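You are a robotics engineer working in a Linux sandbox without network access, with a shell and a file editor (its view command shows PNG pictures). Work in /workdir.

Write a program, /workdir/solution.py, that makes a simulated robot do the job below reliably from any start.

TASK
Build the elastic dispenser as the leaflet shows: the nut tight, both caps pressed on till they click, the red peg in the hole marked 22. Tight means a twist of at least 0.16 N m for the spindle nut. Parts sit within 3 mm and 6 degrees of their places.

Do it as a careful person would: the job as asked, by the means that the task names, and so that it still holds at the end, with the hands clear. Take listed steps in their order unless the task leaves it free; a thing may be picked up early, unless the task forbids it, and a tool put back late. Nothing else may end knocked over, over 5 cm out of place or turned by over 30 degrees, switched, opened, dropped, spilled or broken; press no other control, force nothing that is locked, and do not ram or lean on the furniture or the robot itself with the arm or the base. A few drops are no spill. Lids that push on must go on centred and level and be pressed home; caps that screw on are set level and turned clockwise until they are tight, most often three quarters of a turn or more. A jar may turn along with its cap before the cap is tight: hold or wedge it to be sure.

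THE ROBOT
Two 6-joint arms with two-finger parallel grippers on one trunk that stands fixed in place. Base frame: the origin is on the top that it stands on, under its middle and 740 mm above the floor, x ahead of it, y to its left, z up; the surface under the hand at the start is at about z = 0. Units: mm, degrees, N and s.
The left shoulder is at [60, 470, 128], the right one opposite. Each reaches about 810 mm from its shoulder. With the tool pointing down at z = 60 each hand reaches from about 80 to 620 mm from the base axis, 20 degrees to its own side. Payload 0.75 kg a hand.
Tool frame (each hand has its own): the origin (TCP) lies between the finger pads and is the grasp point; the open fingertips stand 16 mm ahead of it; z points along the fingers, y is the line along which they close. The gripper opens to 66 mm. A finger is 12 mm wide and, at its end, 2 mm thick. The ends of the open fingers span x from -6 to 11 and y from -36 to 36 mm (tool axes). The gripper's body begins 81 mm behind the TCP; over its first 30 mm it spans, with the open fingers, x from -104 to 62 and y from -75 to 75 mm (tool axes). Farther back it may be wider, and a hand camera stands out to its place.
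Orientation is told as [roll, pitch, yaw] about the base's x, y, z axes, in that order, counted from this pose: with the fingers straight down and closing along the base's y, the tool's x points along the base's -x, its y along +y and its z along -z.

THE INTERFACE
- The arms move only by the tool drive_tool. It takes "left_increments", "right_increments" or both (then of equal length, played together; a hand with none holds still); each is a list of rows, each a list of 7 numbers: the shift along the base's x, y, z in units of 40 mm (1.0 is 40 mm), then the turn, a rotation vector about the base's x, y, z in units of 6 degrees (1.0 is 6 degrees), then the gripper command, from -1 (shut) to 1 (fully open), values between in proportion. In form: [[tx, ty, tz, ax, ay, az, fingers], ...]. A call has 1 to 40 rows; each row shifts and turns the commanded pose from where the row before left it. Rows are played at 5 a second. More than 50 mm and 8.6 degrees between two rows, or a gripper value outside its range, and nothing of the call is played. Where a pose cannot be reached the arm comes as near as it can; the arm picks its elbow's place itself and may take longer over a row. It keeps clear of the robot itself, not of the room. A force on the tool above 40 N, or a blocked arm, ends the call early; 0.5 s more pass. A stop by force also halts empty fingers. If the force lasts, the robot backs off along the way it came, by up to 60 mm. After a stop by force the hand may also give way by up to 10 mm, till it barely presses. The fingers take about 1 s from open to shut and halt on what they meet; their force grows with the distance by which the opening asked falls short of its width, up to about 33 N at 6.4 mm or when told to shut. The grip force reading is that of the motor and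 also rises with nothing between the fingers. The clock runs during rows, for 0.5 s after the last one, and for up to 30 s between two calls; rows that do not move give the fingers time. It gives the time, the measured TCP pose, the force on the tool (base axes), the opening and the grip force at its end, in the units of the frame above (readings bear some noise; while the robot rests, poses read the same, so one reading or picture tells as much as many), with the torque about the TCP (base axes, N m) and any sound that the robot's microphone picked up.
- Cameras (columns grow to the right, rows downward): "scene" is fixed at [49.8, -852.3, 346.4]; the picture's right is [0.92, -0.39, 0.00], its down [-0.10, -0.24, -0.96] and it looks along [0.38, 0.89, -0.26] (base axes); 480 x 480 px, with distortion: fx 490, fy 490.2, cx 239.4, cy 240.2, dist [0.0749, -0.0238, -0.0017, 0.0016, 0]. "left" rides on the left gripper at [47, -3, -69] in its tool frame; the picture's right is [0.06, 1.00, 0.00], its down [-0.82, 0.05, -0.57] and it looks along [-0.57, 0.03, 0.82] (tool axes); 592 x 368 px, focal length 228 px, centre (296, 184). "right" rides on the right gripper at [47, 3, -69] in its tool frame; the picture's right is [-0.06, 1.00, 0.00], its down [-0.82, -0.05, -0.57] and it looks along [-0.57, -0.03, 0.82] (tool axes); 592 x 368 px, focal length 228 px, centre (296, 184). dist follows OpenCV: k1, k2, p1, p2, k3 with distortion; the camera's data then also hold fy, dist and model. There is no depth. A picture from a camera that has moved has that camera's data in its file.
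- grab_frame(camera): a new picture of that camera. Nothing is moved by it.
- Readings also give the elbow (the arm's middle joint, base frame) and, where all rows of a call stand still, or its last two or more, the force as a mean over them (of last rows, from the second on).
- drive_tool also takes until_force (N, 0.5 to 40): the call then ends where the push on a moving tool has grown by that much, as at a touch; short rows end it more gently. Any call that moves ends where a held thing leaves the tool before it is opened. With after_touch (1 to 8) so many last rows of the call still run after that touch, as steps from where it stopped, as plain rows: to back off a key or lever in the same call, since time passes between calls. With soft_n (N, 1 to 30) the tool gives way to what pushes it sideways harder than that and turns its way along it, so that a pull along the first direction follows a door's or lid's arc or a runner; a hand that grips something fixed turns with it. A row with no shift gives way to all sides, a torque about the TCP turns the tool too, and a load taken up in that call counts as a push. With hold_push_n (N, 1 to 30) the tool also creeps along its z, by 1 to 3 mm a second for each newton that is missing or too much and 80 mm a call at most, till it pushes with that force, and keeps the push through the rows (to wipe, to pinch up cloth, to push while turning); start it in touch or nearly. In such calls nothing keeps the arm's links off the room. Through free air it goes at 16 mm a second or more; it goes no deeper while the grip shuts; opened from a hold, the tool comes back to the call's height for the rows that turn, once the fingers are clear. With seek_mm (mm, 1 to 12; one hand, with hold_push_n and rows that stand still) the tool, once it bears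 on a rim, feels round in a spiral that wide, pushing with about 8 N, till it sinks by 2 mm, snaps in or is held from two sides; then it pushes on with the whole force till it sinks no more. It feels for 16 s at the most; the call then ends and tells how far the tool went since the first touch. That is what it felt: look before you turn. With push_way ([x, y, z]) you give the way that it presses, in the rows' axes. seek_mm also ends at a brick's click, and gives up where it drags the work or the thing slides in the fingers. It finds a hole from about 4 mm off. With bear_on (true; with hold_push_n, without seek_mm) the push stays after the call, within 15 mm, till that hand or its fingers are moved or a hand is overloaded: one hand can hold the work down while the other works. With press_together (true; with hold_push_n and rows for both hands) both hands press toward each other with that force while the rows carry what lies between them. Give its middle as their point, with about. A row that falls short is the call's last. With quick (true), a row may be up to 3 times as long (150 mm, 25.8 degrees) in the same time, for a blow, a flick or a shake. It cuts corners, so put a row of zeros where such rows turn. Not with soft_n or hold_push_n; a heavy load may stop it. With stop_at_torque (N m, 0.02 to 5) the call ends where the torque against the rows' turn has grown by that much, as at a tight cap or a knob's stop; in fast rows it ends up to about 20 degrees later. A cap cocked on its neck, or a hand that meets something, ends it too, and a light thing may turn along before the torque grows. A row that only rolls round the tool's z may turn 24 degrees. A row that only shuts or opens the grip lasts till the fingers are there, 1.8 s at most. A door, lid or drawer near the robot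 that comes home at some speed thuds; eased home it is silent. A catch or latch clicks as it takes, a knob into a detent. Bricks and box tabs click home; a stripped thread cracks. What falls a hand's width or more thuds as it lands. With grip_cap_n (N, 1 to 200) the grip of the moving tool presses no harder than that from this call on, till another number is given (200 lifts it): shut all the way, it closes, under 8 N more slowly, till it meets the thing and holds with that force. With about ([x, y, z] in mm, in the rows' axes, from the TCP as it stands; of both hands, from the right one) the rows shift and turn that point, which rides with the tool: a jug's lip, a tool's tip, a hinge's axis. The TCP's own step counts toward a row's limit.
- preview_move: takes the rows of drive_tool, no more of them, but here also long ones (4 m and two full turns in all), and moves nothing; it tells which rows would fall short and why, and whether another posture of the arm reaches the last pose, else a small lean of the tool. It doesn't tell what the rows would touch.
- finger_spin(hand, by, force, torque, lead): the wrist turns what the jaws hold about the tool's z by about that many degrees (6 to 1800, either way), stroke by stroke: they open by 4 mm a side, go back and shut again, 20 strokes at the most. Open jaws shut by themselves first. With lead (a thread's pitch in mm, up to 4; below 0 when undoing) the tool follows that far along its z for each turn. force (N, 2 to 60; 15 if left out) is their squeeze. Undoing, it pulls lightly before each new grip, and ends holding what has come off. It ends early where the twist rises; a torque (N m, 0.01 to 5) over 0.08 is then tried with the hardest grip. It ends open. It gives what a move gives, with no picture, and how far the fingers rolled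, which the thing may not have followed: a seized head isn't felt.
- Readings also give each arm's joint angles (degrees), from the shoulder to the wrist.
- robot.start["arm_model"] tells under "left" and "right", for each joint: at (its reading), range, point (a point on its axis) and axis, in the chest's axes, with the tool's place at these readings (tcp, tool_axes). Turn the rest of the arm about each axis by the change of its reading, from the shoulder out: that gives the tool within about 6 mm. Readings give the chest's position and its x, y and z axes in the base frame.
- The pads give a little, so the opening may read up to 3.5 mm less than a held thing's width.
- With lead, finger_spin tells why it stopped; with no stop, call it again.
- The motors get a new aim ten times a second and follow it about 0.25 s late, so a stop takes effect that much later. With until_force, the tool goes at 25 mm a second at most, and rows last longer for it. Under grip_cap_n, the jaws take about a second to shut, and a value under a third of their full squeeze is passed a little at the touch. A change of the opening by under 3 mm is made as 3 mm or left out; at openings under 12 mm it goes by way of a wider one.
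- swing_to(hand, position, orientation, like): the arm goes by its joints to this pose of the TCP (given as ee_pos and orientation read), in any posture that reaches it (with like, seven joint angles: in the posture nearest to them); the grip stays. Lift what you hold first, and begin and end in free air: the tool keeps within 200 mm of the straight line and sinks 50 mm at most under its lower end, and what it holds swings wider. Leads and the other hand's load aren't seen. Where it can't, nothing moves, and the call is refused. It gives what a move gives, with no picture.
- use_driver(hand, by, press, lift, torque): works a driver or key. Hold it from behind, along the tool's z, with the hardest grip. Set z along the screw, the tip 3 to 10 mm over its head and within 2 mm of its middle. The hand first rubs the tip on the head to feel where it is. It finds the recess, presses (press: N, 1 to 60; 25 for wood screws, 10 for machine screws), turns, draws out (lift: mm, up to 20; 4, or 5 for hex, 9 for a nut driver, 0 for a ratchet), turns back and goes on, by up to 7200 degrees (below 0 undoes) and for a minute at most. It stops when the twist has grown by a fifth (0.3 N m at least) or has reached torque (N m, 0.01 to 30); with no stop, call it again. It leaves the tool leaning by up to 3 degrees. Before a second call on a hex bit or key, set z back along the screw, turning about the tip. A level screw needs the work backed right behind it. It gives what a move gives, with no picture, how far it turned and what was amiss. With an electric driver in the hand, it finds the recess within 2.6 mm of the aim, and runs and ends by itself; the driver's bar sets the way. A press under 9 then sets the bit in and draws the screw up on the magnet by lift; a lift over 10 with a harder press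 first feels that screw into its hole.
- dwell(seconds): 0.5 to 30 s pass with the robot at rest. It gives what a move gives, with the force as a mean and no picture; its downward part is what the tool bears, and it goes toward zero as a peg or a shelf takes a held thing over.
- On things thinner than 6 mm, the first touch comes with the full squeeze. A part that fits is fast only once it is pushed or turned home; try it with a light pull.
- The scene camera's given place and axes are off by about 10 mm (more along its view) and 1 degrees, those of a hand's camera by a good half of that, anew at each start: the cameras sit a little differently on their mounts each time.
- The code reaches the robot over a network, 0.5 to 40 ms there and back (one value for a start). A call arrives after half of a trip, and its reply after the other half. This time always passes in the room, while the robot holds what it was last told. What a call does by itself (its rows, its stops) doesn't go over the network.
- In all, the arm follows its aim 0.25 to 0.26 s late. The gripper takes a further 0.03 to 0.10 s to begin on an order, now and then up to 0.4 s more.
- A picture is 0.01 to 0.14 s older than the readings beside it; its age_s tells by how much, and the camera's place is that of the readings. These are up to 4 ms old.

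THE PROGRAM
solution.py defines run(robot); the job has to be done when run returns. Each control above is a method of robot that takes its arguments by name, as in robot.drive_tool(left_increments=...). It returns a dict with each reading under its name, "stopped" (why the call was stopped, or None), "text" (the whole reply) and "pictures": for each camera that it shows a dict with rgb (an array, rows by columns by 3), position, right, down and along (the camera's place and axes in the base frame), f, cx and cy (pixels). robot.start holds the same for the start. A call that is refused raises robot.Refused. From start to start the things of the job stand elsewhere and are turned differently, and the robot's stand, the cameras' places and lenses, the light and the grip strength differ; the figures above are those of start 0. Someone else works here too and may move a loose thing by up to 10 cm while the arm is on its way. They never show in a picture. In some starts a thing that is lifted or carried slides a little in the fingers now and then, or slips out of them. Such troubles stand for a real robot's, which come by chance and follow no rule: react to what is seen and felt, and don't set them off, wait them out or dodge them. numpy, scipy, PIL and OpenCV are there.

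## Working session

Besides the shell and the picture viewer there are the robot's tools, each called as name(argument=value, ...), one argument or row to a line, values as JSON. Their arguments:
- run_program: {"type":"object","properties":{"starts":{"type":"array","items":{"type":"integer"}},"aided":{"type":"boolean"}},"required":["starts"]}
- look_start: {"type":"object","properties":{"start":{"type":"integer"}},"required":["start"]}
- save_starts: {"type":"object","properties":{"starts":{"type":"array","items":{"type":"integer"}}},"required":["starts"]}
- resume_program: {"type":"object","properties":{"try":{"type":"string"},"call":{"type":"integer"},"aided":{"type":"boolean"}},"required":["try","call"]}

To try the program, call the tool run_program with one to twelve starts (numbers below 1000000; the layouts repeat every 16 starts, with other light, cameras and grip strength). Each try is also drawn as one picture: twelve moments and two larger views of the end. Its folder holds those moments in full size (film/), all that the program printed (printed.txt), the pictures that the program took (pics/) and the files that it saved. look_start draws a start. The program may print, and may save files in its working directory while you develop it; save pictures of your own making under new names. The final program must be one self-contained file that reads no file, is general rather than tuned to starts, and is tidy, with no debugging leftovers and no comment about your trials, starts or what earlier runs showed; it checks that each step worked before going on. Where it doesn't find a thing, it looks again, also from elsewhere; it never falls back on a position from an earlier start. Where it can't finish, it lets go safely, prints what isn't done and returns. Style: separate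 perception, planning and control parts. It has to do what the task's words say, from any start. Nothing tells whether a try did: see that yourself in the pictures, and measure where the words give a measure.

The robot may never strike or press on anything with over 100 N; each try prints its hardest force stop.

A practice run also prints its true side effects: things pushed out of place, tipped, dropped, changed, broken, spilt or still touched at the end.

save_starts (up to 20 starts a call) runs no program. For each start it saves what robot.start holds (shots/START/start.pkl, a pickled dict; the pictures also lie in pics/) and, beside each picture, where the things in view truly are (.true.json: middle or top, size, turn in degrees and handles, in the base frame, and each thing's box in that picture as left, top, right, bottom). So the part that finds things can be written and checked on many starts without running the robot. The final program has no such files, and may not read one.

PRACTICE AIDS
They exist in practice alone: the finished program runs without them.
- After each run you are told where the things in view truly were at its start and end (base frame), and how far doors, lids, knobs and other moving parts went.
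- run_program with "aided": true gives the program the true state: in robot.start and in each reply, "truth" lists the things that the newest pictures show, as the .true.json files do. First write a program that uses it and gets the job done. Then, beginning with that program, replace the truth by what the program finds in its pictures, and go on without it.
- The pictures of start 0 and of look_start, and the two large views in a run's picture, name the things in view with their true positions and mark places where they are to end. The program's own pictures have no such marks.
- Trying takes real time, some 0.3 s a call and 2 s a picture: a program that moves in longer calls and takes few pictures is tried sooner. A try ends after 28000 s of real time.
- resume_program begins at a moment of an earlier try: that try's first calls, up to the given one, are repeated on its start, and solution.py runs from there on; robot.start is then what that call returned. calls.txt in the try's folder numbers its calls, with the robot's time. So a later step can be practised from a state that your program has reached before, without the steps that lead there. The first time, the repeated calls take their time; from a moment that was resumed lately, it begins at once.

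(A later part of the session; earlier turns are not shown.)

```bash
cd /workdir && wc -l src/*.py && cat build.py && cat src/00_head.py src/10_geometry.py src/15_kinematics.py
```

```text
   11 src/00_head.py
   91 src/10_geometry.py
   56 src/15_kinematics.py
  133 src/20_shapes.py
   70 src/21_kit.py
   55 src/22_hand.py
  170 src/30_vision.py
  144 src/32_calibration.py
  185 src/40_parts.py
   78 src/45_scene.py
  279 src/50_planning.py
  175 src/60_arm.py
  465 src/70_job.py
 1912 total
import glob,sys,re
final='--final' in sys.argv
parts=[open(f).read().rstrip('\n') for f in sorted(glob.glob('/workdir/src/*.py'))]
text='\n\n\n'.join(parts)+'\n'
text=text.replace('import Rotation\n\n\n#','import Rotation\n\n#')
if final: text=''.join(l for l in text.splitlines(True) if not l.rstrip().endswith('#D'))
for extra in sys.argv[1:]:
    if not extra.startswith('--'): text+='\n\n'+open(extra).read()
compile(text,'solution.py','exec')
open('/workdir/solution.py','w').write(text)
"""Builds the elastic dispenser in the order of its leaflet."""

from collections import namedtuple
from itertools import islice, product

import cv2
import numpy as np
from scipy.ndimage import distance_transform_edt, gaussian_filter1d
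from scipy.optimize import least_squares
from scipy.spatial.transform import Rotation

# ----------------------------------------------------------------------------
# Geometry helpers (4 x 4 poses, mm and radians unless a name says degrees)
# ----------------------------------------------------------------------------

UP = np.array([0.0, 0.0, 1.0])
# Maps of the table share these cells; rows run along x.
CELL = 2.0
GRID = np.float32(np.stack(np.meshgrid(np.arange(20, 780, CELL), np.arange(-660, 660, CELL), 0, indexing="ij"), -1))[:, :, 0]


def cell_of(points):
    index = np.round((points[..., :2] - GRID[0, 0, :2]) / CELL).astype(int)
    return tuple(np.moveaxis(np.clip(index, 0, np.array(GRID.shape[:2]) - 1), -1, 0))


def unit(v):
    v = np.asarray(v, float)
    return v / np.maximum(np.linalg.norm(v, axis=-1, keepdims=True), 1e-12)


def turn(rotvec):
    return cv2.Rodrigues(np.asarray(rotvec, float))[0]


def turn_of(R):
    return Rotation.from_matrix(R).as_rotvec()


def turn_z(degrees):
    return turn(UP * np.radians(degrees))


def turn_between(a, b):
    """The smallest rotation that takes direction a to direction b."""
    a, b = unit(a), unit(b)
    axis = np.cross(a, b)
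    if np.linalg.norm(axis) < 1e-9:
        return np.eye(3) if a @ b > 0 else turn(np.pi * unit(np.cross(a, [0.6, 0.8, 0.1])))
    return turn(unit(axis) * np.arctan2(np.linalg.norm(axis), a @ b))


def pose(R=None, p=(0, 0, 0)):
    T = np.eye(4)
    if R is not None:
        T[:3, :3] = R
    T[:3, 3] = p
    return T


def inverse(T):
    return pose(T[:3, :3].T, -T[:3, :3].T @ T[:3, 3])


def apply(T, points):
    return np.asarray(points, float) @ T[:3, :3].T + T[:3, 3]


def shifted(T, offset):
    return pose(T[:3, :3], T[:3, 3] + offset)


def small(x):
    """The pose for a shift x[:3] and a rotation vector x[3:]."""
    return pose(turn(x[3:]), x[:3])


def offset_of(T):
    return np.r_[T[:3, 3], turn_of(T[:3, :3])]


def bearing(v):
    return np.degrees(np.arctan2(v[1], v[0]))


def heading(degrees):
    return np.array([np.cos(np.radians(degrees)), np.sin(np.radians(degrees)), 0.0])


def wrap(degrees):
    return (degrees + 180.0) % 360.0 - 180.0


def angle_between(a, b):
    return np.degrees(np.arccos(np.clip(unit(a) @ unit(b), -1, 1)))


def gap(a, b):
    """The level distance between two points."""
    return float(np.hypot(a[0] - b[0], a[1] - b[1]))


# ----------------------------------------------------------------------------
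# Kinematics of one arm (joint angles in degrees, shoulder to wrist)
# ----------------------------------------------------------------------------

SIDES = ("left", "right")
UPPER_ARM = np.array([60.0, 0.0, 300.0])
FOREARM = 300.0
WRIST_TO_TOOL = 199.7
TOOL_DOWN = np.diag([-1.0, 1.0, -1.0])
TOOL_IN_WRIST = np.array([[0.0, 0.0, 1.0], [0.0, 1.0, 0.0], [-1.0, 0.0, 0.0]])


def tool_turn(yaw, tilt=0.0):
    """The tool pointing down and leaning its fingers by tilt toward the bearing yaw."""
    return turn_z(yaw) @ turn([0, -np.radians(tilt), 0]) @ TOOL_DOWN


class Kinematics:
    def __init__(self, side):
        self.sign = 1.0 if side == "right" else -1.0
        self.shoulder = np.array([60.0, -470.0 * self.sign, 128.0])

    def forward(self, joints):
        swing, shoulder, elbow, roll, pitch, spin = np.radians(joints)
        upper = turn([0, 0, self.sign * swing]) @ turn([0, shoulder, 0])
        fore = upper @ turn([0, elbow - np.pi / 2, 0])
        hand = fore @ turn([self.sign * roll, 0, 0]) @ turn([0, pitch, 0]) @ turn([self.sign * spin, 0, 0])
        point = self.shoulder + upper @ UPPER_ARM + FOREARM * fore[:, 0] + WRIST_TO_TOOL * hand[:, 0]
        return pose(hand @ TOOL_IN_WRIST, point)

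    def wrist(self, tool):
        return tool[:3, 3] - WRIST_TO_TOOL * tool[:3, 2] - self.shoulder

    def stretch(self, tool):
        """The distance from the shoulder to the wrist."""
        return float(np.linalg.norm(self.wrist(tool)))

    def sag(self, joints):
        """How far the joints give under the arm's own weight."""
        return np.array([0.0, 0.1 + 0.0027 * np.hypot(*self.wrist(self.forward(joints))[:2]), 0.6, 0.0, -0.3, 0.0])

    def backward(self, tool):
        """The joint angles with the elbow up and the wrist bent down."""
        wrist, upper = self.wrist(tool), np.linalg.norm(UPPER_ARM)
        span = min(np.linalg.norm(wrist), upper + FOREARM - 0.5)
        crook = np.arctan2(UPPER_ARM[0], UPPER_ARM[2])
        bend = np.arccos((span ** 2 - upper ** 2 - FOREARM ** 2) / (2 * upper * FOREARM))
        lean = np.arctan2(np.hypot(*wrist[:2]), wrist[2])
        shoulder = lean - np.arctan2(FOREARM * np.sin(bend), upper + FOREARM * np.cos(bend)) - crook
        swing, elbow = np.arctan2(wrist[1], wrist[0]), bend + crook
        fore = turn([0, 0, swing]) @ turn([0, shoulder + elbow - np.pi / 2, 0])
        M = fore.T @ tool[:3, :3] @ TOOL_IN_WRIST.T
        roll, pitch, spin = np.arctan2(M[1, 0], -M[2, 0]), np.arccos(np.clip(M[0, 0], -1, 1)), np.arctan2(M[0, 1], M[0, 2])
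        return np.degrees([self.sign * swing, shoulder, elbow, self.sign * roll, pitch, self.sign * spin])
```

```bash
cd /workdir && cat src/20_shapes.py src/21_kit.py src/22_hand.py
```

```text
# ----------------------------------------------------------------------------
# Shapes: the kit's parts as cylinders, boxes and holes, each in its own frame
# ----------------------------------------------------------------------------

class Solid:
    """What cylinders and boxes share: a colour class and a test for rays."""

    def blocks(self, points, eye, margin):
        """Which of the sight lines from the points to the eye pass through the solid."""
        near, far = self.span(points, eye - points, margin)
        return (np.maximum(near, 0.0) < np.minimum(far, 1.0))

    @staticmethod
    def slab(start, step, low, high):
        step = np.where(np.abs(step) < 1e-9, 1e-9, step)
        a, b = (low - start) / step, (high - start) / step
        return np.minimum(a, b), np.maximum(a, b)


def circle_edge(centre, radius):
    angles = np.linspace(0, 2 * np.pi, int(np.clip(4 * round(radius), 24, 120)), endpoint=False)
    out = np.c_[np.cos(angles), np.sin(angles), 0 * angles]
    return centre + radius * out, np.cross(UP, out), out


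def line_edge(a, b, out, step):
    count = max(2, int(round(np.linalg.norm(b - a)) / step))
    share = (np.arange(count)[:, None] + 1.0) / (count + 1)
    return a + share * (b - a), np.tile(unit(b - a), (count, 1)), np.tile(out, (count, 1))


class Cylinder(Solid):
    def __init__(self, radius, low, high, colour, at=(0, 0), rims="tb", sides=True):
        self.radius, self.low, self.high, self.colour = radius, low, high, colour
        self.at, self.rims, self.sides = np.array([at[0], at[1], 0.0]), rims, sides
        rim = circle_edge(self.at, radius)[0]
        self.corners = np.r_[rim + UP * low, rim + UP * high]

    def span(self, start, step, margin):
        near, far = self.slab(start[:, 2], step[:, 2], self.low - margin, self.high + margin)
        p, d = (start - self.at)[:, :2], step[:, :2]
        a, b = np.maximum((d * d).sum(1), 1e-9), (p * d).sum(1)
        square = b * b - a * ((p * p).sum(1) - (self.radius + margin) ** 2)
        root = np.sqrt(np.maximum(square, 0))
        return np.maximum(near, (-b - root) / a), np.minimum(far, (-b + root) / a)

    def edges(self, eye):
        for rim, height in (("t", self.high), ("b", self.low)):
            if rim in self.rims:
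                yield circle_edge(self.at + UP * height, self.radius)
        distance = gap(eye, self.at)
        if self.sides and self.high - self.low > 3.5 and distance > 1.5 * self.radius:
            for side in (-1, 1):
                out = heading(bearing(eye - self.at) + side * np.degrees(np.arccos(self.radius / distance)))
                foot = self.at + self.radius * out
                yield line_edge(foot + UP * self.low, foot + UP * self.high, out, 1.5)


class Box(Solid):
    def __init__(self, low, high, colour, step=3.0, foot=True):
        self.low, self.high = np.array(low, float), np.array(high, float)
        self.colour, self.step, self.foot = colour, step, foot
        self.corners = np.array(list(product(*zip(self.low, self.high))))

    def span(self, start, step, margin):
        near, far = self.slab(start, step, self.low - margin, self.high + margin)
        return near.max(1), far.min(1)

    def edges(self, eye):
        (x0, y0, z0), (x1, y1, z1) = self.low, self.high
        corners = np.array([[x0, y0, 0], [x1, y0, 0], [x1, y1, 0], [x0, y1, 0]])
        for k in range(4):
            a, b = corners[k], corners[(k + 1) % 4]
            out = unit(np.cross(b - a, UP))
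            for height in (z1, z0)[:1 + self.foot]:
                yield line_edge(a + UP * height, b + UP * height, out, self.step)


class Hole:
    """The mouth of a bore; it faces up, or down where facing is -1."""

    def __init__(self, radius, height, at=(0, 0), facing=1, dark=True):
        self.radius, self.centre = radius, np.array([at[0], at[1], height], float)
        self.facing, self.dark = facing, dark


class Shape:
    """Solids and holes; of the colours named as rounded only the outlines count."""

    def __init__(self, solids, holes=(), rounded=()):
        self.solids, self.holes, self.rounded = list(solids), list(holes), rounded
        self.colours = sorted({solid.colour for solid in self.solids})
        self.corners = np.concatenate([solid.corners for solid in self.solids])
        self.height = self.corners[:, 2].max()
        self.radius = np.hypot(*self.corners[:, :2].T).max()

    def blocks(self, points, eye, margin, colour=None):
        hit = np.zeros(len(points), bool)
        for solid in self.solids:
            if colour in (None, solid.colour):
                hit |= solid.blocks(points, eye, margin)
        return hit

    def edges(self, eye):
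        """Edge samples for an eye: points, tangents, outward ways, cues and which are in sight.

        The cue says what the picture has to show there: the solid's colour ending (an
        outline), a dark hole, or any step at all (a crease).
        """
        rows = []
        for solid in self.solids:
            for points, tangents, out in solid.edges(eye):
                rows.append((points, tangents, out, np.full(len(points), solid.colour, object)))
        for hole in self.holes:
            if (eye[2] - hole.centre[2]) * hole.facing > 0:
                cue = "dark" if hole.dark else "crease"
                points, tangents, out = circle_edge(hole.centre, hole.radius)
                rows.append((points, tangents, out, np.full(len(points), cue, object)))
        points, tangents, out, cues = (np.concatenate(column) for column in zip(*rows))
        sight = unit(eye - points)
        seen = ~self.blocks(points + 0.3 * sight, eye, -0.02)
        across = unit(np.cross(tangents, sight))
        across *= np.sign((across * out).sum(1) + 1e-9)[:, None]
        for colour in self.colours:
            own = np.flatnonzero(cues == colour)
            beside = points[own] + 0.7 * across[own] - 400 * sight[own]
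            inside = own[self.blocks(beside, eye, 0.0, colour)]
            cues[inside] = "crease"
            if colour in self.rounded:
                seen[inside] = False
        return points, tangents, across, cues, seen


# The base's frame lies under its middle; u runs along the rule from 0 to 26, v away from it.
PLATE_TOP = 14.0
RULE_TOP = 28.0
SPINDLE = np.array([-90.0, 19.0, 0.0])
SPINDLE_TOP = 74.0
PINS = np.array([[45.0, 13.0, 0.0], [75.0, 35.0, 0.0], [105.0, 13.0, 0.0]])
PIN_TOP = 55.0
RULE_HOLES = {mark: np.array([10.0 * mark - 135.0, -52.0, 0.0]) for mark in (18, 20, 22, 24, 26)}

BASE = Shape(
    [Box((-154.6, -74.5, 0), (154.6, 74.5, 13.2), "green", foot=False),
     Box((-145.05, -70.1, PLATE_TOP), (145.05, -43.9, RULE_TOP), "warm"),
     Cylinder(4.9, PLATE_TOP, 62, "dark", SPINDLE, rims="b"),
     Cylinder(3.7, 62, SPINDLE_TOP, "dark", SPINDLE, rims="", sides=False)]
    + [Cylinder(2.84, PLATE_TOP, PIN_TOP - 2, "dark", pin, rims="b") for pin in PINS],
    [Hole(4.12, RULE_TOP, at) for at in RULE_HOLES.values()], rounded=("green",))

# The board's frame lies on the table under its middle, with x away from the robot.
BOARD_TOP = 12.0
BOARD_HALF = np.array([290.0, 360.0])
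LEAFLET_FOOT, LEAFLET_HALF_WIDTH, LEAFLET_SLOPE = 86.0, 210.0, 1.38
BOARD = Shape(
    [Box((*-BOARD_HALF, 0), (*BOARD_HALF, BOARD_TOP), "blue", step=10, foot=False),
     Box((0, -135, BOARD_TOP), (30, -105, 27), "warm", foot=False)]
    + [Box((x - 2, 111, BOARD_TOP), (x + 2, 159, 20), "warm", foot=False) for x in (6.5, 24.5)]
    + [Box((-254, y - 3, BOARD_TOP), (-190, y + 3, 24), "warm", foot=False) for y in (-271, -239)],
    [Hole(4.3, 27, (15, -120))])

# A kind of part: its shape; its hue against the board's (logarithms of red to green and of
# green to blue); its width between the fingers and the height at which they take it;
# and, in the base's frame, its seats and the height at which its close fit begins.
Kind = namedtuple("Kind", "name shape hue width grip seats entry")

WASHER = Kind(
    "brake washer", Shape([Cylinder(18.75, 0, 6, "warm")], [Hole(6.1, 6), Hole(6.1, 0, facing=-1)]),
    (0.41, 0.23), 38.0, 4.6, [SPINDLE + 14 * UP], 62.0)
TURNTABLE = Kind(
    "turntable", Shape([Cylinder(52, 0, 3, "dark", rims="t", sides=False), Cylinder(10.9, 3, 41, "dark")],
                       [Hole(5.9, 41)]),
    (0.03, -0.01), 21.8, 27.0, [SPINDLE + 20 * UP], 62.0)
ROLL = Kind(
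    "elastic roll", Shape([Cylinder(47, 0, 13, "blue"), Cylinder(16.8, 13, 34, "warm")], [Hole(12.4, 34)]),
    (-0.07, -0.31), 33.6, 24.0, [SPINDLE + 23 * UP], 61.0)
COVER = Kind(
    "reel cover", Shape([Cylinder(52, 0, 3, "white", rims="t", sides=False), Cylinder(23.9, 3, 20, "white")],
                        [Hole(18.3, 20)]),
    (0.06, 0.01), 47.8, 13.0, [SPINDLE + 36 * UP], 57.0)
NUT = Kind(
    "spindle nut", Shape([Cylinder(20.6, 6, 16, "dark"), Cylinder(10, 0, 6, "dark", rims="", sides=False)],
                         [Hole(4.2, 16)]),
    (0.04, -0.05), 41.2, 10.5, [SPINDLE + 61.5 * UP], SPINDLE_TOP)
ROLLER = Kind(
    "guide roller", Shape([Cylinder(10.95, 0, 2, "warm", sides=False), Cylinder(8.9, 2, 22, "warm", rims=""),
                           Cylinder(10.95, 22, 24, "warm", rims="t", sides=False)],
                          [Hole(4.15, 24), Hole(4.15, 0, facing=-1)]),
    (0.55, 0.49), 21.9, 12.0, [pin + 14 * UP for pin in PINS], PIN_TOP)
BRIDGE_MIDDLE = np.array([75.0, 24.0, 0.0])
BRIDGE = Kind(
    "bridge plate", Shape([Box((-42.8, -22, 0), (42.8, 22, 5), "metal", step=2, foot=False)],
                          [Hole(3.6, 5, pin - BRIDGE_MIDDLE, dark=False) for pin in PINS]),
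    (0.06, 0.0), 44.0, 4.6, [BRIDGE_MIDDLE + 38 * UP], PIN_TOP)
CAP = Kind(
    "pin cap", Shape([Cylinder(7.45, 0, 14.3, "blue"), Cylinder(5, 14.3, 17, "blue", rims="t", sides=False)],
                     [Hole(3.4, 0, facing=-1)]),
    (-0.32, -0.52), 14.9, 9.0, [pin + 43 * UP for pin in PINS[::2]], PIN_TOP)
PEG = Kind(
    "red peg", Shape([Cylinder(7, 12.2, 34.5, "red"), Cylinder(4, 0, 12.2, "red", rims="b"),
                      Cylinder(5.7, 34.5, 36, "red", rims="t", sides=False)]),
    (0.82, 0.05), 14.0, 23.5, [RULE_HOLES[22] + 16 * UP], RULE_TOP)
LEAFLET_ORDER = (WASHER, TURNTABLE, ROLL, COVER, NUT, ROLLER, BRIDGE, CAP, PEG)
# The hand, in the tool's frame; a finger's y counts outward from its pad.
FULL_OPEN = 66.0
GRIP_POINT = np.array([2.5, 0.0, 10.0])
FINGERTIPS = pose(p=(3.0, 0.0, 15.7))
FINGER_EDGES = (((7.13, -0.07, 15.64), (-1.43, -0.12, 15.59), (0, -1, 1), 8),
                ((-1.43, -0.12, 15.59), (-18.08, 4.5, -30), (-1, -1, 0), 40),
                ((8.41, 1.86, 15.64), (15.54, 17.33, -20), (1, 1, 0), 30))
FINGER_HULLS = (np.array([(7.2, -0.1, 15.7), (-1.5, -0.1, 15.7), (8.5, 1.9, 15.7), (-1.5, 1.9, 15.7),
                          (15.6, 17.4, -20), (-18.1, 4.5, -30), (17.5, 6.5, -36), (18, 24, -36),
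                          (-28, 7, -58), (-28, 30, -58)]),
                np.array([(19, 6.5, -36), (19, 90, -36), (20, 6.5, -59), (22, 90, -59), (-28, 7, -58)]))


def both_fingers(points, opening):
    return [(np.asarray(points, float) + [0, opening / 2, 0]) * [1, side, 1] for side in (1, -1)]


def hand_points(opening):
    """Points on the outside of fingers, camera and gripper; those far from the tips have room added."""
    sections = np.array([(15.7, -1.5, 8.5, 0, 2), (-20, -15.5, 16.6, 3, 18.5), (-36, -22, 20, 4, 26),
                         (-58, -31, 23, 5, 38), (-76, -33, 25, 0, 46)])
    finger = []
    for z in np.r_[15.7:0:-2, 0:-76:-5]:
        x0, x1, y0, y1 = (np.interp(-z, -sections[:, 0], column) for column in sections.T[1:])
        finger += list(product(np.linspace(x0, x1, 5), np.linspace(y0, y1, 3), [z]))
    camera = product(np.linspace(30, 67, 6), np.linspace(-26, 26, 7), (-54, -76))
    body = product(np.linspace(-108, 66, 18), np.linspace(-79, 79, 16), (-77,))
    back = product((-108, -60, 0, 66), np.linspace(-79, 79, 7), (-115, -170))
    return np.concatenate(both_fingers(finger, opening) + [list(camera), list(body), list(back)])


def camera_mount(side):
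    """Where a hand's camera is meant to sit."""
    sign = 1.0 if side == "left" else -1.0
    along = unit([-0.574, 0.0345 * sign, 0.818])
    down = unit(np.cross(along, [0.06 * sign, 0.998, 0.0]))
    return pose(np.c_[np.cross(down, along), down, along], [47.0, -3.0 * sign, -68.5])


class FingerOutline:
    """The edges of the fingers that their own camera sees, as a shape to be fitted."""

    def __init__(self, opening):
        rows = []
        for start, end, out, count in FINGER_EDGES:
            for (a, b), side in zip(both_fingers([start, end], opening), (1, -1)):
                points = a + np.linspace(0.1, 0.9, count)[:, None] * (b - a)
                rows.append((points, np.tile(unit(b - a), (count, 1)), np.tile(unit(out) * [1, side, 1], (count, 1))))
        self.rows = [np.concatenate(column) for column in zip(*rows)]

    def edges(self, eye):
        count = len(self.rows[0])
        return (*self.rows, np.full(count, "dark", object), np.ones(count, bool))
```

```bash
cd /workdir && cat src/30_vision.py src/32_calibration.py
```

```text
# ----------------------------------------------------------------------------
# Perception: colours, edges and the fit of a shape to pictures
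# ----------------------------------------------------------------------------

GAMMA = 2.2
# What sets a colour off from its surroundings, as weights of the logarithms of red, green and blue.
TINTS = {"warm": (1, 0, -1), "blue": (-1, 0, 1), "green": (-1, 1, 0), "red": (1, -1, 0),
         "dark": (-1 / 3, -1 / 3, -1 / 3), "white": (1 / 3, 1 / 3, 1 / 3)}


def ramp(value, low, high):
    return np.clip((value - low) / (high - low), 0.0, 1.0)


def log_colour(rgb):
    return np.log(rgb + 12.0)


class View:
    """One picture with the pose of its camera (x right, y down, z ahead)."""

    def __init__(self, picture, camera):
        self.picture = picture
        self.rgb = np.asarray(picture["rgb"], np.float32)
        self.light = (self.rgb / 255) ** GAMMA
        self.focal = float(picture["f"])
        self.centre = np.array([picture["cx"], picture["cy"]], float) - 0.5
        self.camera = camera
        self.free = np.zeros(self.rgb.shape[:2], np.uint8)
        self.free[4:-4, 4:-4] = 1

    def pixels_of(self, local):
        return local[..., :2] / np.maximum(local[..., 2:], 1.0) * self.focal + self.centre

    def project(self, points):
        return self.pixels_of(apply(inverse(self.camera), points))

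    def on_level(self, pixels, height):
        """Where the pixels' rays meet a level plane."""
        rays = (np.asarray(pixels) - self.centre) / self.focal @ self.camera[:3, :2].T + self.camera[:3, 2]
        return self.camera[:3, 3] + rays * (height - self.camera[2, 3]) / np.minimum(rays[..., 2:], -1e-3)

    def tint(self, colour):
        return log_colour(cv2.GaussianBlur(self.rgb, (0, 0), 0.8)) @ np.float32(TINTS[colour])

    def blobs(self, colour, smallest, largest, step=0.08):
        """Pixel lists of the patches that a tint sets off at any of many levels."""
        tint = self.tint(colour)
        shown = tint[self.free > 0]
        for level in np.arange(np.percentile(shown, 25), shown.max(), step):
            _, labels, stats, _ = cv2.connectedComponentsWithStats(((tint > level) & (self.free > 0)).astype(np.uint8))
            for label in 1 + np.flatnonzero((stats[1:, 4] > smallest) & (stats[1:, 4] < largest)):
                left, top, width, height, _ = stats[label]
                yield np.argwhere(labels[top:top + height, left:left + width] == label)[:, ::-1] + (left, top)

    def from_above(self, height):
        """The picture as a map of a level plane, and how much each cell of it is worth."""
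        rays = GRID + np.float32(height * UP - self.camera[:3, 3])
        local = rays @ np.float32(self.camera[:3, :3])
        pixels, square = self.pixels_of(local), (rays * rays).sum(2)
        shown = cv2.erode(self.sample(self.free, pixels) * (local[..., 2] > 30), np.ones((3, 3)))
        worth = shown * ramp(-rays[..., 2] / np.sqrt(square), 0.5, 0.75) * (9e4 / square) ** 2
        return log_colour(self.sample(self.rgb, pixels)), np.float32(worth)

    def shows(self, pixels):
        height, width = self.free.shape
        u, v = np.clip(np.round(np.atleast_2d(pixels)), 0, [width - 1, height - 1]).astype(int).T
        return self.free[v, u] > 0

    def sees(self, points):
        return self.shows(self.project(points)) & ((points - self.camera[:3, 3]) @ self.camera[:3, 2] > 30)

    def colours(self, points):
        return log_colour(self.sample(self.rgb, self.project(points)[None])[0]) if len(points) else np.zeros((0, 3))

    @staticmethod
    def sample(image, pixels):
        pixels = np.asarray(pixels, np.float32)
        return cv2.remap(image, pixels[..., 0], pixels[..., 1], cv2.INTER_LINEAR,
                         borderMode=cv2.BORDER_REPLICATE)

    def find_edges(self, pixels, normals, cues, reach):
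        """Searches along the normals; gives each edge's distance (px) and a trust from 0 to 1."""
        steps = np.arange(-np.ceil(reach) - 3, np.ceil(reach) + 3.01, 0.5)
        line = pixels[:, None] + steps[None, :, None] * normals[:, None]
        aside = 0.8 * normals[:, None, ::-1] * [1, -1]
        light = sum(self.sample(self.light, line + k * aside) for k in (-1, 0, 1)) / 3
        light = gaussian_filter1d(light, 1.0, axis=1, mode="nearest")
        slope = np.linalg.norm(np.gradient(light, 0.5, axis=1), axis=2)
        profile = 255 * light ** (1 / GAMMA)
        contrast = np.linalg.norm(np.gradient(profile, 0.5, axis=1), axis=2) / (profile.mean(2) + 40)
        change = np.roll(log_colour(profile), 3, axis=1) - np.roll(log_colour(profile), -3, axis=1)
        gate = np.full(slope.shape, 0.6)
        for cue in set(cues) & set(TINTS):
            gate[cues == cue] = np.maximum(ramp(change[cues == cue] @ TINTS[cue], 0.03, 0.25), 0.3 * (reach < 3))
        trust = gate * ramp(contrast, 0.02, 0.12)
        trust *= (slope >= np.roll(slope, 1, axis=1)) & (slope > np.roll(slope, -1, axis=1))
        trust *= np.abs(steps) <= reach + 0.25
        merit = trust * np.sqrt(contrast) * np.exp(-0.8 * (steps / reach) ** 2)
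        rows, best = np.arange(len(pixels)), np.clip(merit.argmax(1), 1, len(steps) - 2)
        before, peak, after = (slope[rows, best + k] for k in (-1, 0, 1))
        fine = 0.25 * (before - after) / np.minimum(before - 2 * peak + after, -1e-6)
        return steps[best] + np.clip(fine, -0.25, 0.25), trust[rows, best]

    def edge_matches(self, shape, place, others, reach):
        """The shape's edge samples in sight, with where the picture has them."""
        to_camera = inverse(self.camera) @ place
        points, tangents, across, cues, seen = shape.edges(inverse(to_camera)[:3, 3])
        local = apply(to_camera, points)
        pixels = self.pixels_of(local)
        seen &= (local[:, 2] > 15) & self.shows(pixels)
        for other, other_place in others:
            to_other = inverse(other_place)
            seen &= ~other.blocks(apply(to_other @ place, points) + 3.0 * unit(
                apply(to_other, self.camera[:3, 3]) - apply(to_other @ place, points)),
                apply(to_other, self.camera[:3, 3]), 1.0)
        index = np.flatnonzero(seen)
        if len(index) == 0:
            return None
        pixels, local = pixels[index], local[index]
        along = unit(self.pixels_of(local + 0.1 * tangents[index] @ to_camera[:3, :3].T) - pixels)
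        outward = self.pixels_of(local + 0.1 * across[index] @ to_camera[:3, :3].T) - pixels
        normals = along[:, ::-1] * [1, -1]
        normals *= np.sign((normals * outward).sum(1))[:, None]
        distance, trust = self.find_edges(pixels, normals, cues[index], reach)
        return Matches(index, points[index], pixels + distance[:, None] * normals, normals, trust, cues[index])


Matches = namedtuple("Matches", "index points pixels normals trust cues")
Fit = namedtuple("Fit", "place support count spread weight")


def fit_shape(shape, views, guess, doubt, reaches=(6, 3, 2, 1.5), others=(), pivot=None, start=None):
    """Moves a shape from its guessed place until its edges lie on those of the pictures.

    doubt gives the guess's standard deviations (3 in mm, 3 in degrees) in the frame pivot.
    The result tells the share of the edges that were found, their number, the remaining
    deviations (mm and radians) and the weight matrix of what the pictures alone say.
    """
    pivot = guess if pivot is None else pivot
    in_pivot = inverse(pivot) @ guess
    prior = np.diag(1 / np.r_[doubt[:3], np.radians(doubt[3:])] ** 2)
    moved = np.eye(4) if start is None else inverse(pivot) @ start @ inverse(in_pivot)
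    found, total, weight = 0.0, 0, np.zeros((6, 6))
    for reach in reaches:
        matched = [(view, view.edge_matches(shape, pivot @ moved @ in_pivot, others, reach)) for view in views]
        for scale in (0.6, 0.4, 0.3, 0.3):
            weight, pull, found, total = np.zeros((6, 6)), np.zeros(6), 0.0, 0
            for view, match in matched:
                if match is None:
                    continue
                to_camera = inverse(view.camera) @ pivot
                points = apply(moved @ in_pivot, match.points)
                local = apply(to_camera, points)
                error = ((view.pixels_of(local) - match.pixels) * match.normals).sum(1)
                depth = np.maximum(local[:, 2:], 1.0)
                slope = np.c_[match.normals, -(match.normals * local[:, :2]).sum(1) / depth[:, 0]]
                slope = (slope * view.focal / depth) @ to_camera[:3, :3]
                jacobian = np.c_[slope, np.cross(points - moved[:3, 3], slope)]
                share = match.trust / (1 + (error / (scale * reach)) ** 2) / max(1.0, reach / 2) ** 2
                weight += (jacobian.T * share) @ jacobian
                pull += jacobian.T @ (share * error)
                found += ((match.trust > 0.15) & (np.abs(error) < np.maximum(1.0, 0.5 * view.focal / depth[:, 0]))).sum()
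                total += len(error)
            step = -np.linalg.solve(weight + prior, pull + prior @ offset_of(moved))
            moved = pose(turn(step[3:]) @ moved[:3, :3], moved[:3, 3] + step[:3])
    spread = np.sqrt(np.diag(np.linalg.inv(weight + prior)))
    return Fit(pivot @ moved @ in_pivot, found / max(total, 1), int(found), spread, weight)


# ----------------------------------------------------------------------------
# Perception: the base, and where hands and cameras truly are
# ----------------------------------------------------------------------------

DEGREES = np.array([1, 1, 1, *np.radians([1, 1, 1])])


def base_guesses(view):
    """Rough places of the base, from patches like its yellow rule with the green plate beside them."""
    green, guesses = view.tint("green"), []
    for pixels in view.blobs("warm", 600, 20000):
        centre, size, angle = cv2.minAreaRect(view.on_level(pixels, BOARD_TOP + RULE_TOP - 2)[:, :2].astype(np.float32))
        if not (130 < max(size) < 350 and 16 < min(size) < 55):
            continue
        turns = [pose(turn_z(angle + 90 * (size[1] > size[0]) + half), [*centre, BOARD_TOP]) for half in (0, 180)]
        beside = [(u, v, PLATE_TOP) for u in (-40, 0, 40) for v in (35, 50)]
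        place = max(turns, key=lambda place: np.median(view.sample(green, view.project(apply(place, beside))[None])))
        missing = max(0.0, 145 - max(size) / 2)
        for along in ((0.0,) if missing < 20 else (-missing, missing)):
            guess = place @ pose(p=(along, 57, 0))
            if all(np.abs(guess - known)[:2, 3].max() > 12 or guess[:3, 0] @ known[:3, 0] < 0 for known in guesses):
                guesses.append(guess)
    return guesses


def find_base(view, expected=None):
    """The best fit of the base in one view, free in all six directions, or None."""
    guesses = [guess for guess in [expected] + base_guesses(view)[:8] if guess is not None]
    fits = [fit_shape(BASE, [view], guess, (20, 20, 20, 5, 5, 5), reaches=(20, 12, 8, 5, 3, 2, 1.5, 1.5))
            for guess in guesses]
    fits = [fit for fit in fits if fit.support > 0.6 and fit.count > 150 and abs(fit.place[2, 3] - BOARD_TOP) < 60
            and angle_between(fit.place[:3, 2], UP) < 16]
    return max(fits, key=lambda fit: fit.support * fit.count, default=None)


def whitener(weight, floor):
    """Scales the errors of a fit by what the picture tells, but trusts it no better than floor."""
    covariance = 2.0 * np.linalg.inv(weight + 1e-6 * np.eye(6)) + np.diag((floor * DEGREES) ** 2)
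    return np.linalg.cholesky(np.linalg.inv(covariance)).T


class Calibration:
    """Each arm's joint offsets and camera mount, and the base's place, from pictures of base and fingers."""

    DOUBT = np.array([2.0, 0.5, 0.5, 3.0, 3.0, 3.0, 4.0, 4.0, 9.0, 0.6, 0.6, 0.6])

    def __init__(self):
        self.chains = {side: Kinematics(side) for side in SIDES}
        self.greys = {side: np.zeros(3) for side in SIDES}
        self.forget()

    def forget(self):
        self.errors = {side: np.zeros(12) for side in SIDES}
        self.base = None
        self.base_sightings, self.finger_sightings = [], []

    def tool(self, side, joints):
        return self.chains[side].forward(joints + self.errors[side][:6])

    def joints(self, side, tool):
        """The readings at which the tool truly has this pose."""
        return self.chains[side].backward(tool) - self.errors[side][:6]

    def mount(self, side):
        return camera_mount(side) @ small(self.errors[side][6:] * DEGREES)

    def learn(self, views):
        """Learns from views of the base by one empty, open hand; tells whether they were enough."""
        if not self.learn_fingers(views):
            return False
        left = [view for view in views if not self.learn_base(view)]
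        left = [view for view in left if not self.learn_base(view)]
        misfits = [np.linalg.norm(misfit) for misfit in self.misfits()[0]]
        return len(views) - len(left) >= 4 and np.percentile(misfits, 75) < 9

    def learn_fingers(self, views):
        """Fits the fingers' outline; in the median of the pictures only they stay sharp."""
        side = views[0].side
        median = View(dict(views[0].picture, rgb=np.median([view.rgb for view in views], 0)), camera_mount(side))
        fits = [fit_shape(FingerOutline(views[0].opening), [median], np.eye(4), (5, 5, 8, 0.7, 0.7, 0.7),
                          reaches=(20, 12, 8, 5, 3, 2, 1.5), start=pose(p=median.camera[:3, :3] @ (across, 0, along)))
                for across in (-5, 0, 5) for along in (-12, 0, 12)]
        fit = max(fits, key=lambda fit: fit.support)
        if fit.support < 0.85:
            return False
        scale = whitener(fit.weight, np.array([0.1, 0.1, 0.1, 0.15, 0.15, 0.15]))
        self.finger_sightings.append((side, inverse(median.camera) @ fit.place, scale))
        self.solve()
        return True

    def learn_base(self, view):
        """Fits the base in a view; tells whether it was found."""
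        view.locate(self)
        fit = find_base(view, self.base)
        if fit is None:
            return False
        if self.base is None:
            self.base = pose(turn_z(bearing(fit.place[:3, 0])), [*fit.place[:2, 3], BOARD_TOP])
        scale = whitener(fit.weight, np.array([0.3, 0.3, 0.3, 0.1, 0.1, 0.1]))
        self.base_sightings.append((view.side, view.joints, inverse(view.camera) @ fit.place, scale))
        self.solve()
        return True

    def misfits(self):
        base = [scale @ offset_of(inverse(self.tool(side, joints) @ self.mount(side) @ seen) @ self.base)
                for side, joints, seen, scale in self.base_sightings]
        return base, [scale @ offset_of(inverse(self.mount(side) @ seen)) for side, seen, scale in self.finger_sightings]

    def solve(self):
        def residuals(x):
            self.errors = {side: x[12 * k:12 * k + 12] for k, side in enumerate(SIDES)}
            if self.base is not None:
                self.base = pose(turn_z(x[26]), [x[24], x[25], BOARD_TOP])
            base, fingers = self.misfits()
            tamed = [misfit / (1 + misfit @ misfit / 100) ** 0.25 for misfit in base + fingers]
            return np.concatenate(tamed + [x[:24] / np.tile(self.DOUBT, 2), 1e-3 * (x[24:] - place)])

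        place = np.zeros(3) if self.base is None else np.r_[self.base[:2, 3], bearing(self.base[:3, 0])]
        start = np.concatenate([self.errors[side] for side in SIDES] + [place])
        residuals(least_squares(residuals, start, method="lm", xtol=1e-5, ftol=1e-4).x)


class HandView(View):
    """A picture of a hand camera, with the fingers masked out."""

    def __init__(self, picture, side, joints, opening, calibration):
        super().__init__(picture, None)
        self.side, self.joints, self.opening = side, joints, opening
        self.locate(calibration)

    def locate(self, calibration):
        """Places the camera as the calibration now has it."""
        mount, self.grey = calibration.mount(self.side), calibration.greys[self.side]
        self.tool = calibration.tool(self.side, self.joints)
        self.camera = self.tool @ mount
        hidden = np.ones(self.free.shape, np.uint8)
        hidden[1:-1, 1:-1] = 0
        for hull in FINGER_HULLS:
            for finger in both_fingers(hull, self.opening):
                outline = self.pixels_of(apply(inverse(mount), finger))
                cv2.fillConvexPoly(hidden, cv2.convexHull(np.round(outline).astype(np.int32)), 1)
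        self.free = 1 - cv2.dilate(hidden, np.ones((7, 7)))
```

```bash
cd /workdir && cat src/40_parts.py src/45_scene.py
```

```text
# ----------------------------------------------------------------------------
# Perception: the board and the parts
# ----------------------------------------------------------------------------

FLIP = turn([np.pi, 0, 0])
LEAST_SUPPORT = 0.52


class Part:
    """A part of the kit as it was last seen."""

    def __init__(self, kind, place, merit=0.0):
        self.kind, self.place, self.merit = kind, place, merit

    @property
    def middle(self):
        return apply(self.place, UP * self.kind.shape.height / 2)

    @property
    def lean(self):
        """Degrees from standing upright."""
        return angle_between(self.place[:3, 2], UP)


def find_board(views, base):
    guesses = [pose(p=(base[0, 3] + ahead, base[1, 3] + aside, 0)) for ahead in (115, 135, 155) for aside in (-15, 0, 15)]
    fits = [fit_shape(BOARD, views, guess, (15, 15, 0.01, 0.01, 0.01, 2), reaches=(16, 10, 6, 3, 2)) for guess in guesses]
    fit = max(fits, key=lambda fit: fit.count)
    return fit.place if fit.support > 0.3 else None


def board_colour(views, board):
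    """The logarithms of the board's colour in one camera's views."""
    points = apply(board, list(product(range(-280, 80, 20), range(-350, 351, 20), [BOARD_TOP])))
    points = points[np.abs(apply(inverse(board), points)[:, :2] - (-130, 0)).dot(np.diag([1 / 110, 1 / 180])).max(1) > 1]
    return np.median(np.concatenate([view.colours(points[view.sees(points)]) for view in views]), 0)


def within_work_area(board, points):
    local = apply(inverse(board), points)
    behind_leaflet = (local[..., 0] > LEAFLET_FOOT + 5) & (np.abs(local[..., 1]) < LEAFLET_HALF_WIDTH)
    return ~behind_leaflet & (local[..., 0] > -400) & (local[..., 0] < 200) & (np.abs(local[..., 1]) < 500)


def blended(views, height, measure):
    """The mean over the views of a measure of their maps of one level."""
    total, weight = 0.0, 0.02
    for view in views:
        colours, worth = view.from_above(height)
        total, weight = total + worth * measure(colours - np.float32(view.grey)), weight + worth
    return total / weight


def edge_directions(colours):
    """Edges as complex numbers of twice their normal's angle, strong ones no larger than 1."""
    slope = cv2.Sobel(colours, -1, 0, 1) + 1j * cv2.Sobel(colours, -1, 1, 0)
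    doubled = (slope * slope).sum(2)
    return doubled / (np.abs(doubled) + 0.6)


def likeness(kind, views, level):
    """A map of how much each place looks like a part on this level: by hue if small, else by outline."""
    if kind.shape.radius < 15:
        own = unit(kind.hue).astype(np.float32)
        tint = blended(views, level + 0.55 * kind.shape.height, lambda colours: np.maximum(
            -np.diff(colours) @ own - 1.2 * np.abs(np.diff(colours) @ (own[::-1] * np.float32([1, -1]))), 0))
        return cv2.GaussianBlur(tint, (0, 0), 0.5 * kind.shape.radius / CELL) - cv2.GaussianBlur(tint, (0, 0), 16 / CELL)
    body = kind.shape.solids[0]
    top = body.corners[:, 2].max()
    edges = blended(views, level + top, edge_directions)
    points, _, out = (np.concatenate(column) for column in zip(*body.edges(1e3 * UP)))
    points, out = points[points[:, 2] > top - 0.1], out[points[:, 2] > top - 0.1]
    half, scores = int(kind.shape.radius / CELL) + 4, []
    for yaw in range(0, 180, 10 if kind is BRIDGE else 180):
        stencil = np.zeros((2 * half + 1, 2 * half + 1), complex)
        cells = np.round(points @ turn_z(yaw).T / CELL).astype(int)[:, :2] + half
        np.add.at(stencil, tuple(cells.T), (out @ turn_z(yaw).T @ (1, 1j, 0)) ** 2 / len(points))
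        scores.append(sum(cv2.filter2D(np.float32(part(edges)), -1, cv2.GaussianBlur(part(stencil).copy(), (0, 0), 0.8))
                          for part in (np.real, np.imag)))
    return np.max(scores, 0)


def peaks(scores, radius):
    """The places of a map's peaks, from the highest down to a third of it."""
    least = max(scores.max() / 3, 0.04)
    while scores.max() > least:
        point = GRID[np.unravel_index(scores.argmax(), scores.shape)].astype(float)
        yield point
        scores = scores * (np.linalg.norm(GRID - point, axis=2) > radius)


def best_views(views, point, count):
    """The nearest of the views that show a point."""
    showing = [view for view in views if view.sees(point)[0]]
    return sorted(showing, key=lambda view: np.linalg.norm(point - view.camera[:3, 3]))[:count]


def hue_error(kind, colour):
    """How far a colour, taken against the board's, is from a kind's; 1 is what light can explain."""
    hue, own = -np.diff(colour), np.array(kind.hue)
    strength = np.clip(hue @ own / (own @ own), 0.45, 1.5)
    return np.linalg.norm(hue - strength[..., None] * own, axis=-1) / (0.13 + 0.25 * np.linalg.norm(own))


def has_hue(kind, place, views, others=()):
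    """Whether the pictures have the kind's colour just inside the outline of a part at this place."""
    colours = []
    for view in views:
        match = view.edge_matches(kind.shape, place, others, 1.5)
        if match is not None:
            rim = match.cues == kind.shape.solids[0].colour
            if rim.any():
                inside = view.project(apply(place, match.points[rim])) - 2.5 * match.normals[rim]
                colours.append(log_colour(view.sample(view.rgb, inside[None])[0]) - view.grey)
    return bool(colours) and hue_error(kind, np.median(np.concatenate(colours), 0)) < 1


def bore_evidence(shape, place, views):
    """From -1 to 1: whether the bores that face the cameras look dark."""
    signs = []
    for view, hole in product(views, shape.holes):
        centre = apply(place, hole.centre)
        if hole.dark and hole.facing * unit(view.camera[:3, 3] - centre) @ place[:3, 2] > 0.4:
            inner, outer = (view.colours(apply(place, circle_edge(hole.centre, share * hole.radius)[0])).mean()
                            for share in (0.4, 1.5))
            signs.append(2 * ramp(outer - inner, 0.1, 0.4) - 1)
    return np.mean(signs) if signs else 0.0


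def resting_turns(kind):
    """The ways in which a part can rest, each with the height of its middle."""
    half = kind.shape.height / 2
    if kind is BRIDGE:
        return [(turn_z(yaw), half) for yaw in range(0, 360, 30)]
    turns = [(np.eye(3), half)] + [(FLIP, half)] * (kind in (CAP, PEG))
    if kind in (ROLLER, CAP, PEG):
        turns += [(turn_z(yaw) @ turn([0, np.pi / 2, 0]), kind.shape.radius)
                  for yaw in range(0, 180 if kind is ROLLER else 360, 45)]
    return turns


def refit(part, views, doubt=(5, 5, 5, 4, 4, 8), reaches=(8, 5, 3, 2, 1.5), others=()):
    """The part fitted to the views from where it is thought to be; its merit is 0 where it is not there."""
    shape = part.kind.shape
    fit = fit_shape(shape, views, part.place, doubt, reaches, others, pivot=pose(p=part.middle))
    there = fit.support > LEAST_SUPPORT and fit.count > 25 and has_hue(part.kind, fit.place, views, others)
    return Part(part.kind, fit.place, there * (fit.support + 0.15 * bore_evidence(shape, fit.place, views)))


def identify(kind, views, point, level, others=()):
    """The best fit of a kind of part that rests near a point, on about this level."""
    best = None
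    for R, height in resting_turns(kind):
        guess = pose(R, np.r_[point[:2], level + height] - R[:, 2] * kind.shape.height / 2)
        part = refit(Part(kind, guess), views, (6, 6, 8, 4, 4, 20), others=others)
        part.merit *= 1.0 if part.lean < 30 else 0.92
        best = part if best is None or part.merit > best.merit else best
        if best.merit > 0.84 and kind is not BRIDGE:
            break
    return best


def find_parts(kind, views, allowed, count, levels, others=()):
    """Up to count parts of a kind, the likeliest first; allowed maps the places that may hold one."""
    scores = np.array([likeness(kind, views, level) for level in levels])
    found = []
    for point in islice(peaks(scores.max(0) * allowed, 8 + 0.4 * kind.shape.radius), count + 5):
        level = levels[scores[(slice(None), *cell_of(point))].argmax()]
        near = best_views(views, point + (level + kind.shape.height / 2) * UP, 2)
        part = identify(kind, near, point, level, others) if near else None
        if part and part.merit > 0 and -8 < part.middle[2] < 100:
            found = distinct(found + [part])
        if sum(part.merit > 0.85 for part in found) >= count:
            break
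    return found[:count]


def distinct(parts):
    """The parts by falling merit, without those that overlap a better one."""
    kept = []
    for part in sorted(parts, key=lambda part: -part.merit):
        if all(gap(part.middle, other.middle) > 1.2 * min(part.kind.shape.radius, other.kind.shape.radius)
               for other in kept):
            kept.append(part)
    return kept
class Scene:
    """What is known of the table: the board, the base, and the parts, loose or fitted."""

    def __init__(self, board, base):
        self.board, self.base = board, base
        self.loose, self.fitted = [], []

    def seated(self, kind, seat):
        return Part(kind, self.base @ pose(p=seat))

    def parts(self, without=None):
        return [self.seated(*step) for step in self.fitted] + [part for part in self.loose if part is not without]

    def things(self, without=None):
        """All that stands on the board, as (shape, place), the base first."""
        return [(BASE, self.base)] + [(part.kind.shape, part.place) for part in self.parts(without)]

    def follow_base(self, views):
        """Brings the base's place up to date; tells whether it was found."""
        others = self.things()[1:1 + len(self.fitted)]
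        fit = fit_shape(BASE, views, self.base, (6, 6, 0.01, 0.01, 0.01, 3), (10, 6, 3, 2, 1.5), others)
        if fit.support < 0.7 or fit.count < 100:
            guesses = [pose(turn_z(bearing(found.place[:3, 0])), [*found.place[:2, 3], BOARD_TOP])
                       for found in map(find_base, best_views(views, self.base[:3, 3], 4)) if found]
            fit = max([fit] + [fit_shape(BASE, views, guess, (8, 8, 0.01, 0.01, 0.01, 3), (10, 6, 3, 2, 1.5))
                               for guess in guesses], key=lambda fit: fit.support)
        note(f"base s{fit.support:.2f} n{fit.count} moved {(fit.place - self.base)[:3, 3].round(1)} {wrap(bearing(fit.place[:3, 0]) - bearing(self.base[:3, 0])):.1f}", 1)  #D
        if fit.support > 0.55 and fit.count > 100:
            self.base = fit.place
        return self.base is fit.place

    def take_stock(self, views):
        """Finds the loose parts, large ones first."""
        self.loose = []
        for kind in sorted(LEAFLET_ORDER, key=lambda kind: -kind.shape.radius):
            count = len(kind.seats) - sum(fitted is kind for fitted, _ in self.fitted)
            taken = np.zeros(GRID.shape[:2], np.float32)
            for part in self.parts():
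                stamp(taken, part.kind.shape, part.place)
            allowed = within_work_area(self.board, GRID) & (taken == 0)
            levels = (BOARD_TOP, BOARD_TOP + 10) if kind in (WASHER, BRIDGE) else (BOARD_TOP, 0.0)
            if count:
                self.loose += find_parts(kind, views, allowed, count, levels, self.things())
        note("stock " + " ".join(f"{show(p)}" for p in self.loose), 1)  #D

    def base_near(self, view, seat, others=()):
        """The base's place as one picture has it, at its truest near a seat, or None."""
        fit = fit_shape(BASE, [view], self.base, (1.5, 1.5, 1, 0.15, 0.15, 0.5), (8, 5, 3, 2, 1.5),
                        [*others, *self.things()[1:]], pivot=self.base @ pose(p=seat))
        note(f"  base near s{fit.support:.2f} n{fit.count} d{(apply(fit.place, seat) - apply(self.base, seat)).round(1)}", 1)  #D
        return fit.place if fit.support > 0.65 and fit.count > 40 else None

    def on_seat(self, kind, seat, views):
        """The part that is on this seat's pin or in its hole, at any height, or None."""
        others = [(part.kind.shape, part.place) for part in self.parts()
                  if part.kind is not kind or gap(part.middle, apply(self.base, seat)) > 8]
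        best = None
        for height in np.arange(0, kind.entry - seat[2] + 6, 6):
            part = refit(self.seated(kind, seat + height * UP), views, (1.2, 1.2, 4, 1.5, 1.5, 1.5), (6, 4, 3, 2, 1.5),
                         [(BASE, self.base)] + others)
            if part.merit > (best.merit if best else 0) and gap(part.place[:3, 3], apply(self.base, seat)) < 3.5:
                best = part
            if best and best.merit > 0.8:
                break
        return best


def in_fingers(kind, view, held):
    """A held part's pose in the tool's frame, also if it has slid, or None if it is not seen there."""
    pivot, best = view.tool @ pose(p=GRIP_POINT), None
    for ahead, down, tilt in product((0, -6, 6), (0, 7), (0, -14, 14)):
        guess = pivot @ small([ahead, 0, down, 0, np.radians(tilt), 0]) @ pose(p=-GRIP_POINT) @ held
        fit = fit_shape(kind.shape, [view], guess, (3, 0.3, 2.5, 0.8, 5, 1.2), (12, 7, 4, 2.5, 2), pivot=pivot)
        best = fit if best is None or fit.support > best.support + 0.03 else best
        if best.support > 0.75:
            break
    note(f"  in fingers s{best.support:.2f} n{best.count} turn{(offset_of(inverse(view.tool) @ best.place @ inverse(held)) / DEGREES)[3:].round(1)} shift{(inverse(view.tool) @ best.place - held)[:3, 3].round(1)}", 1)  #D
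    return inverse(view.tool) @ best.place if best.support > 0.45 else None
```

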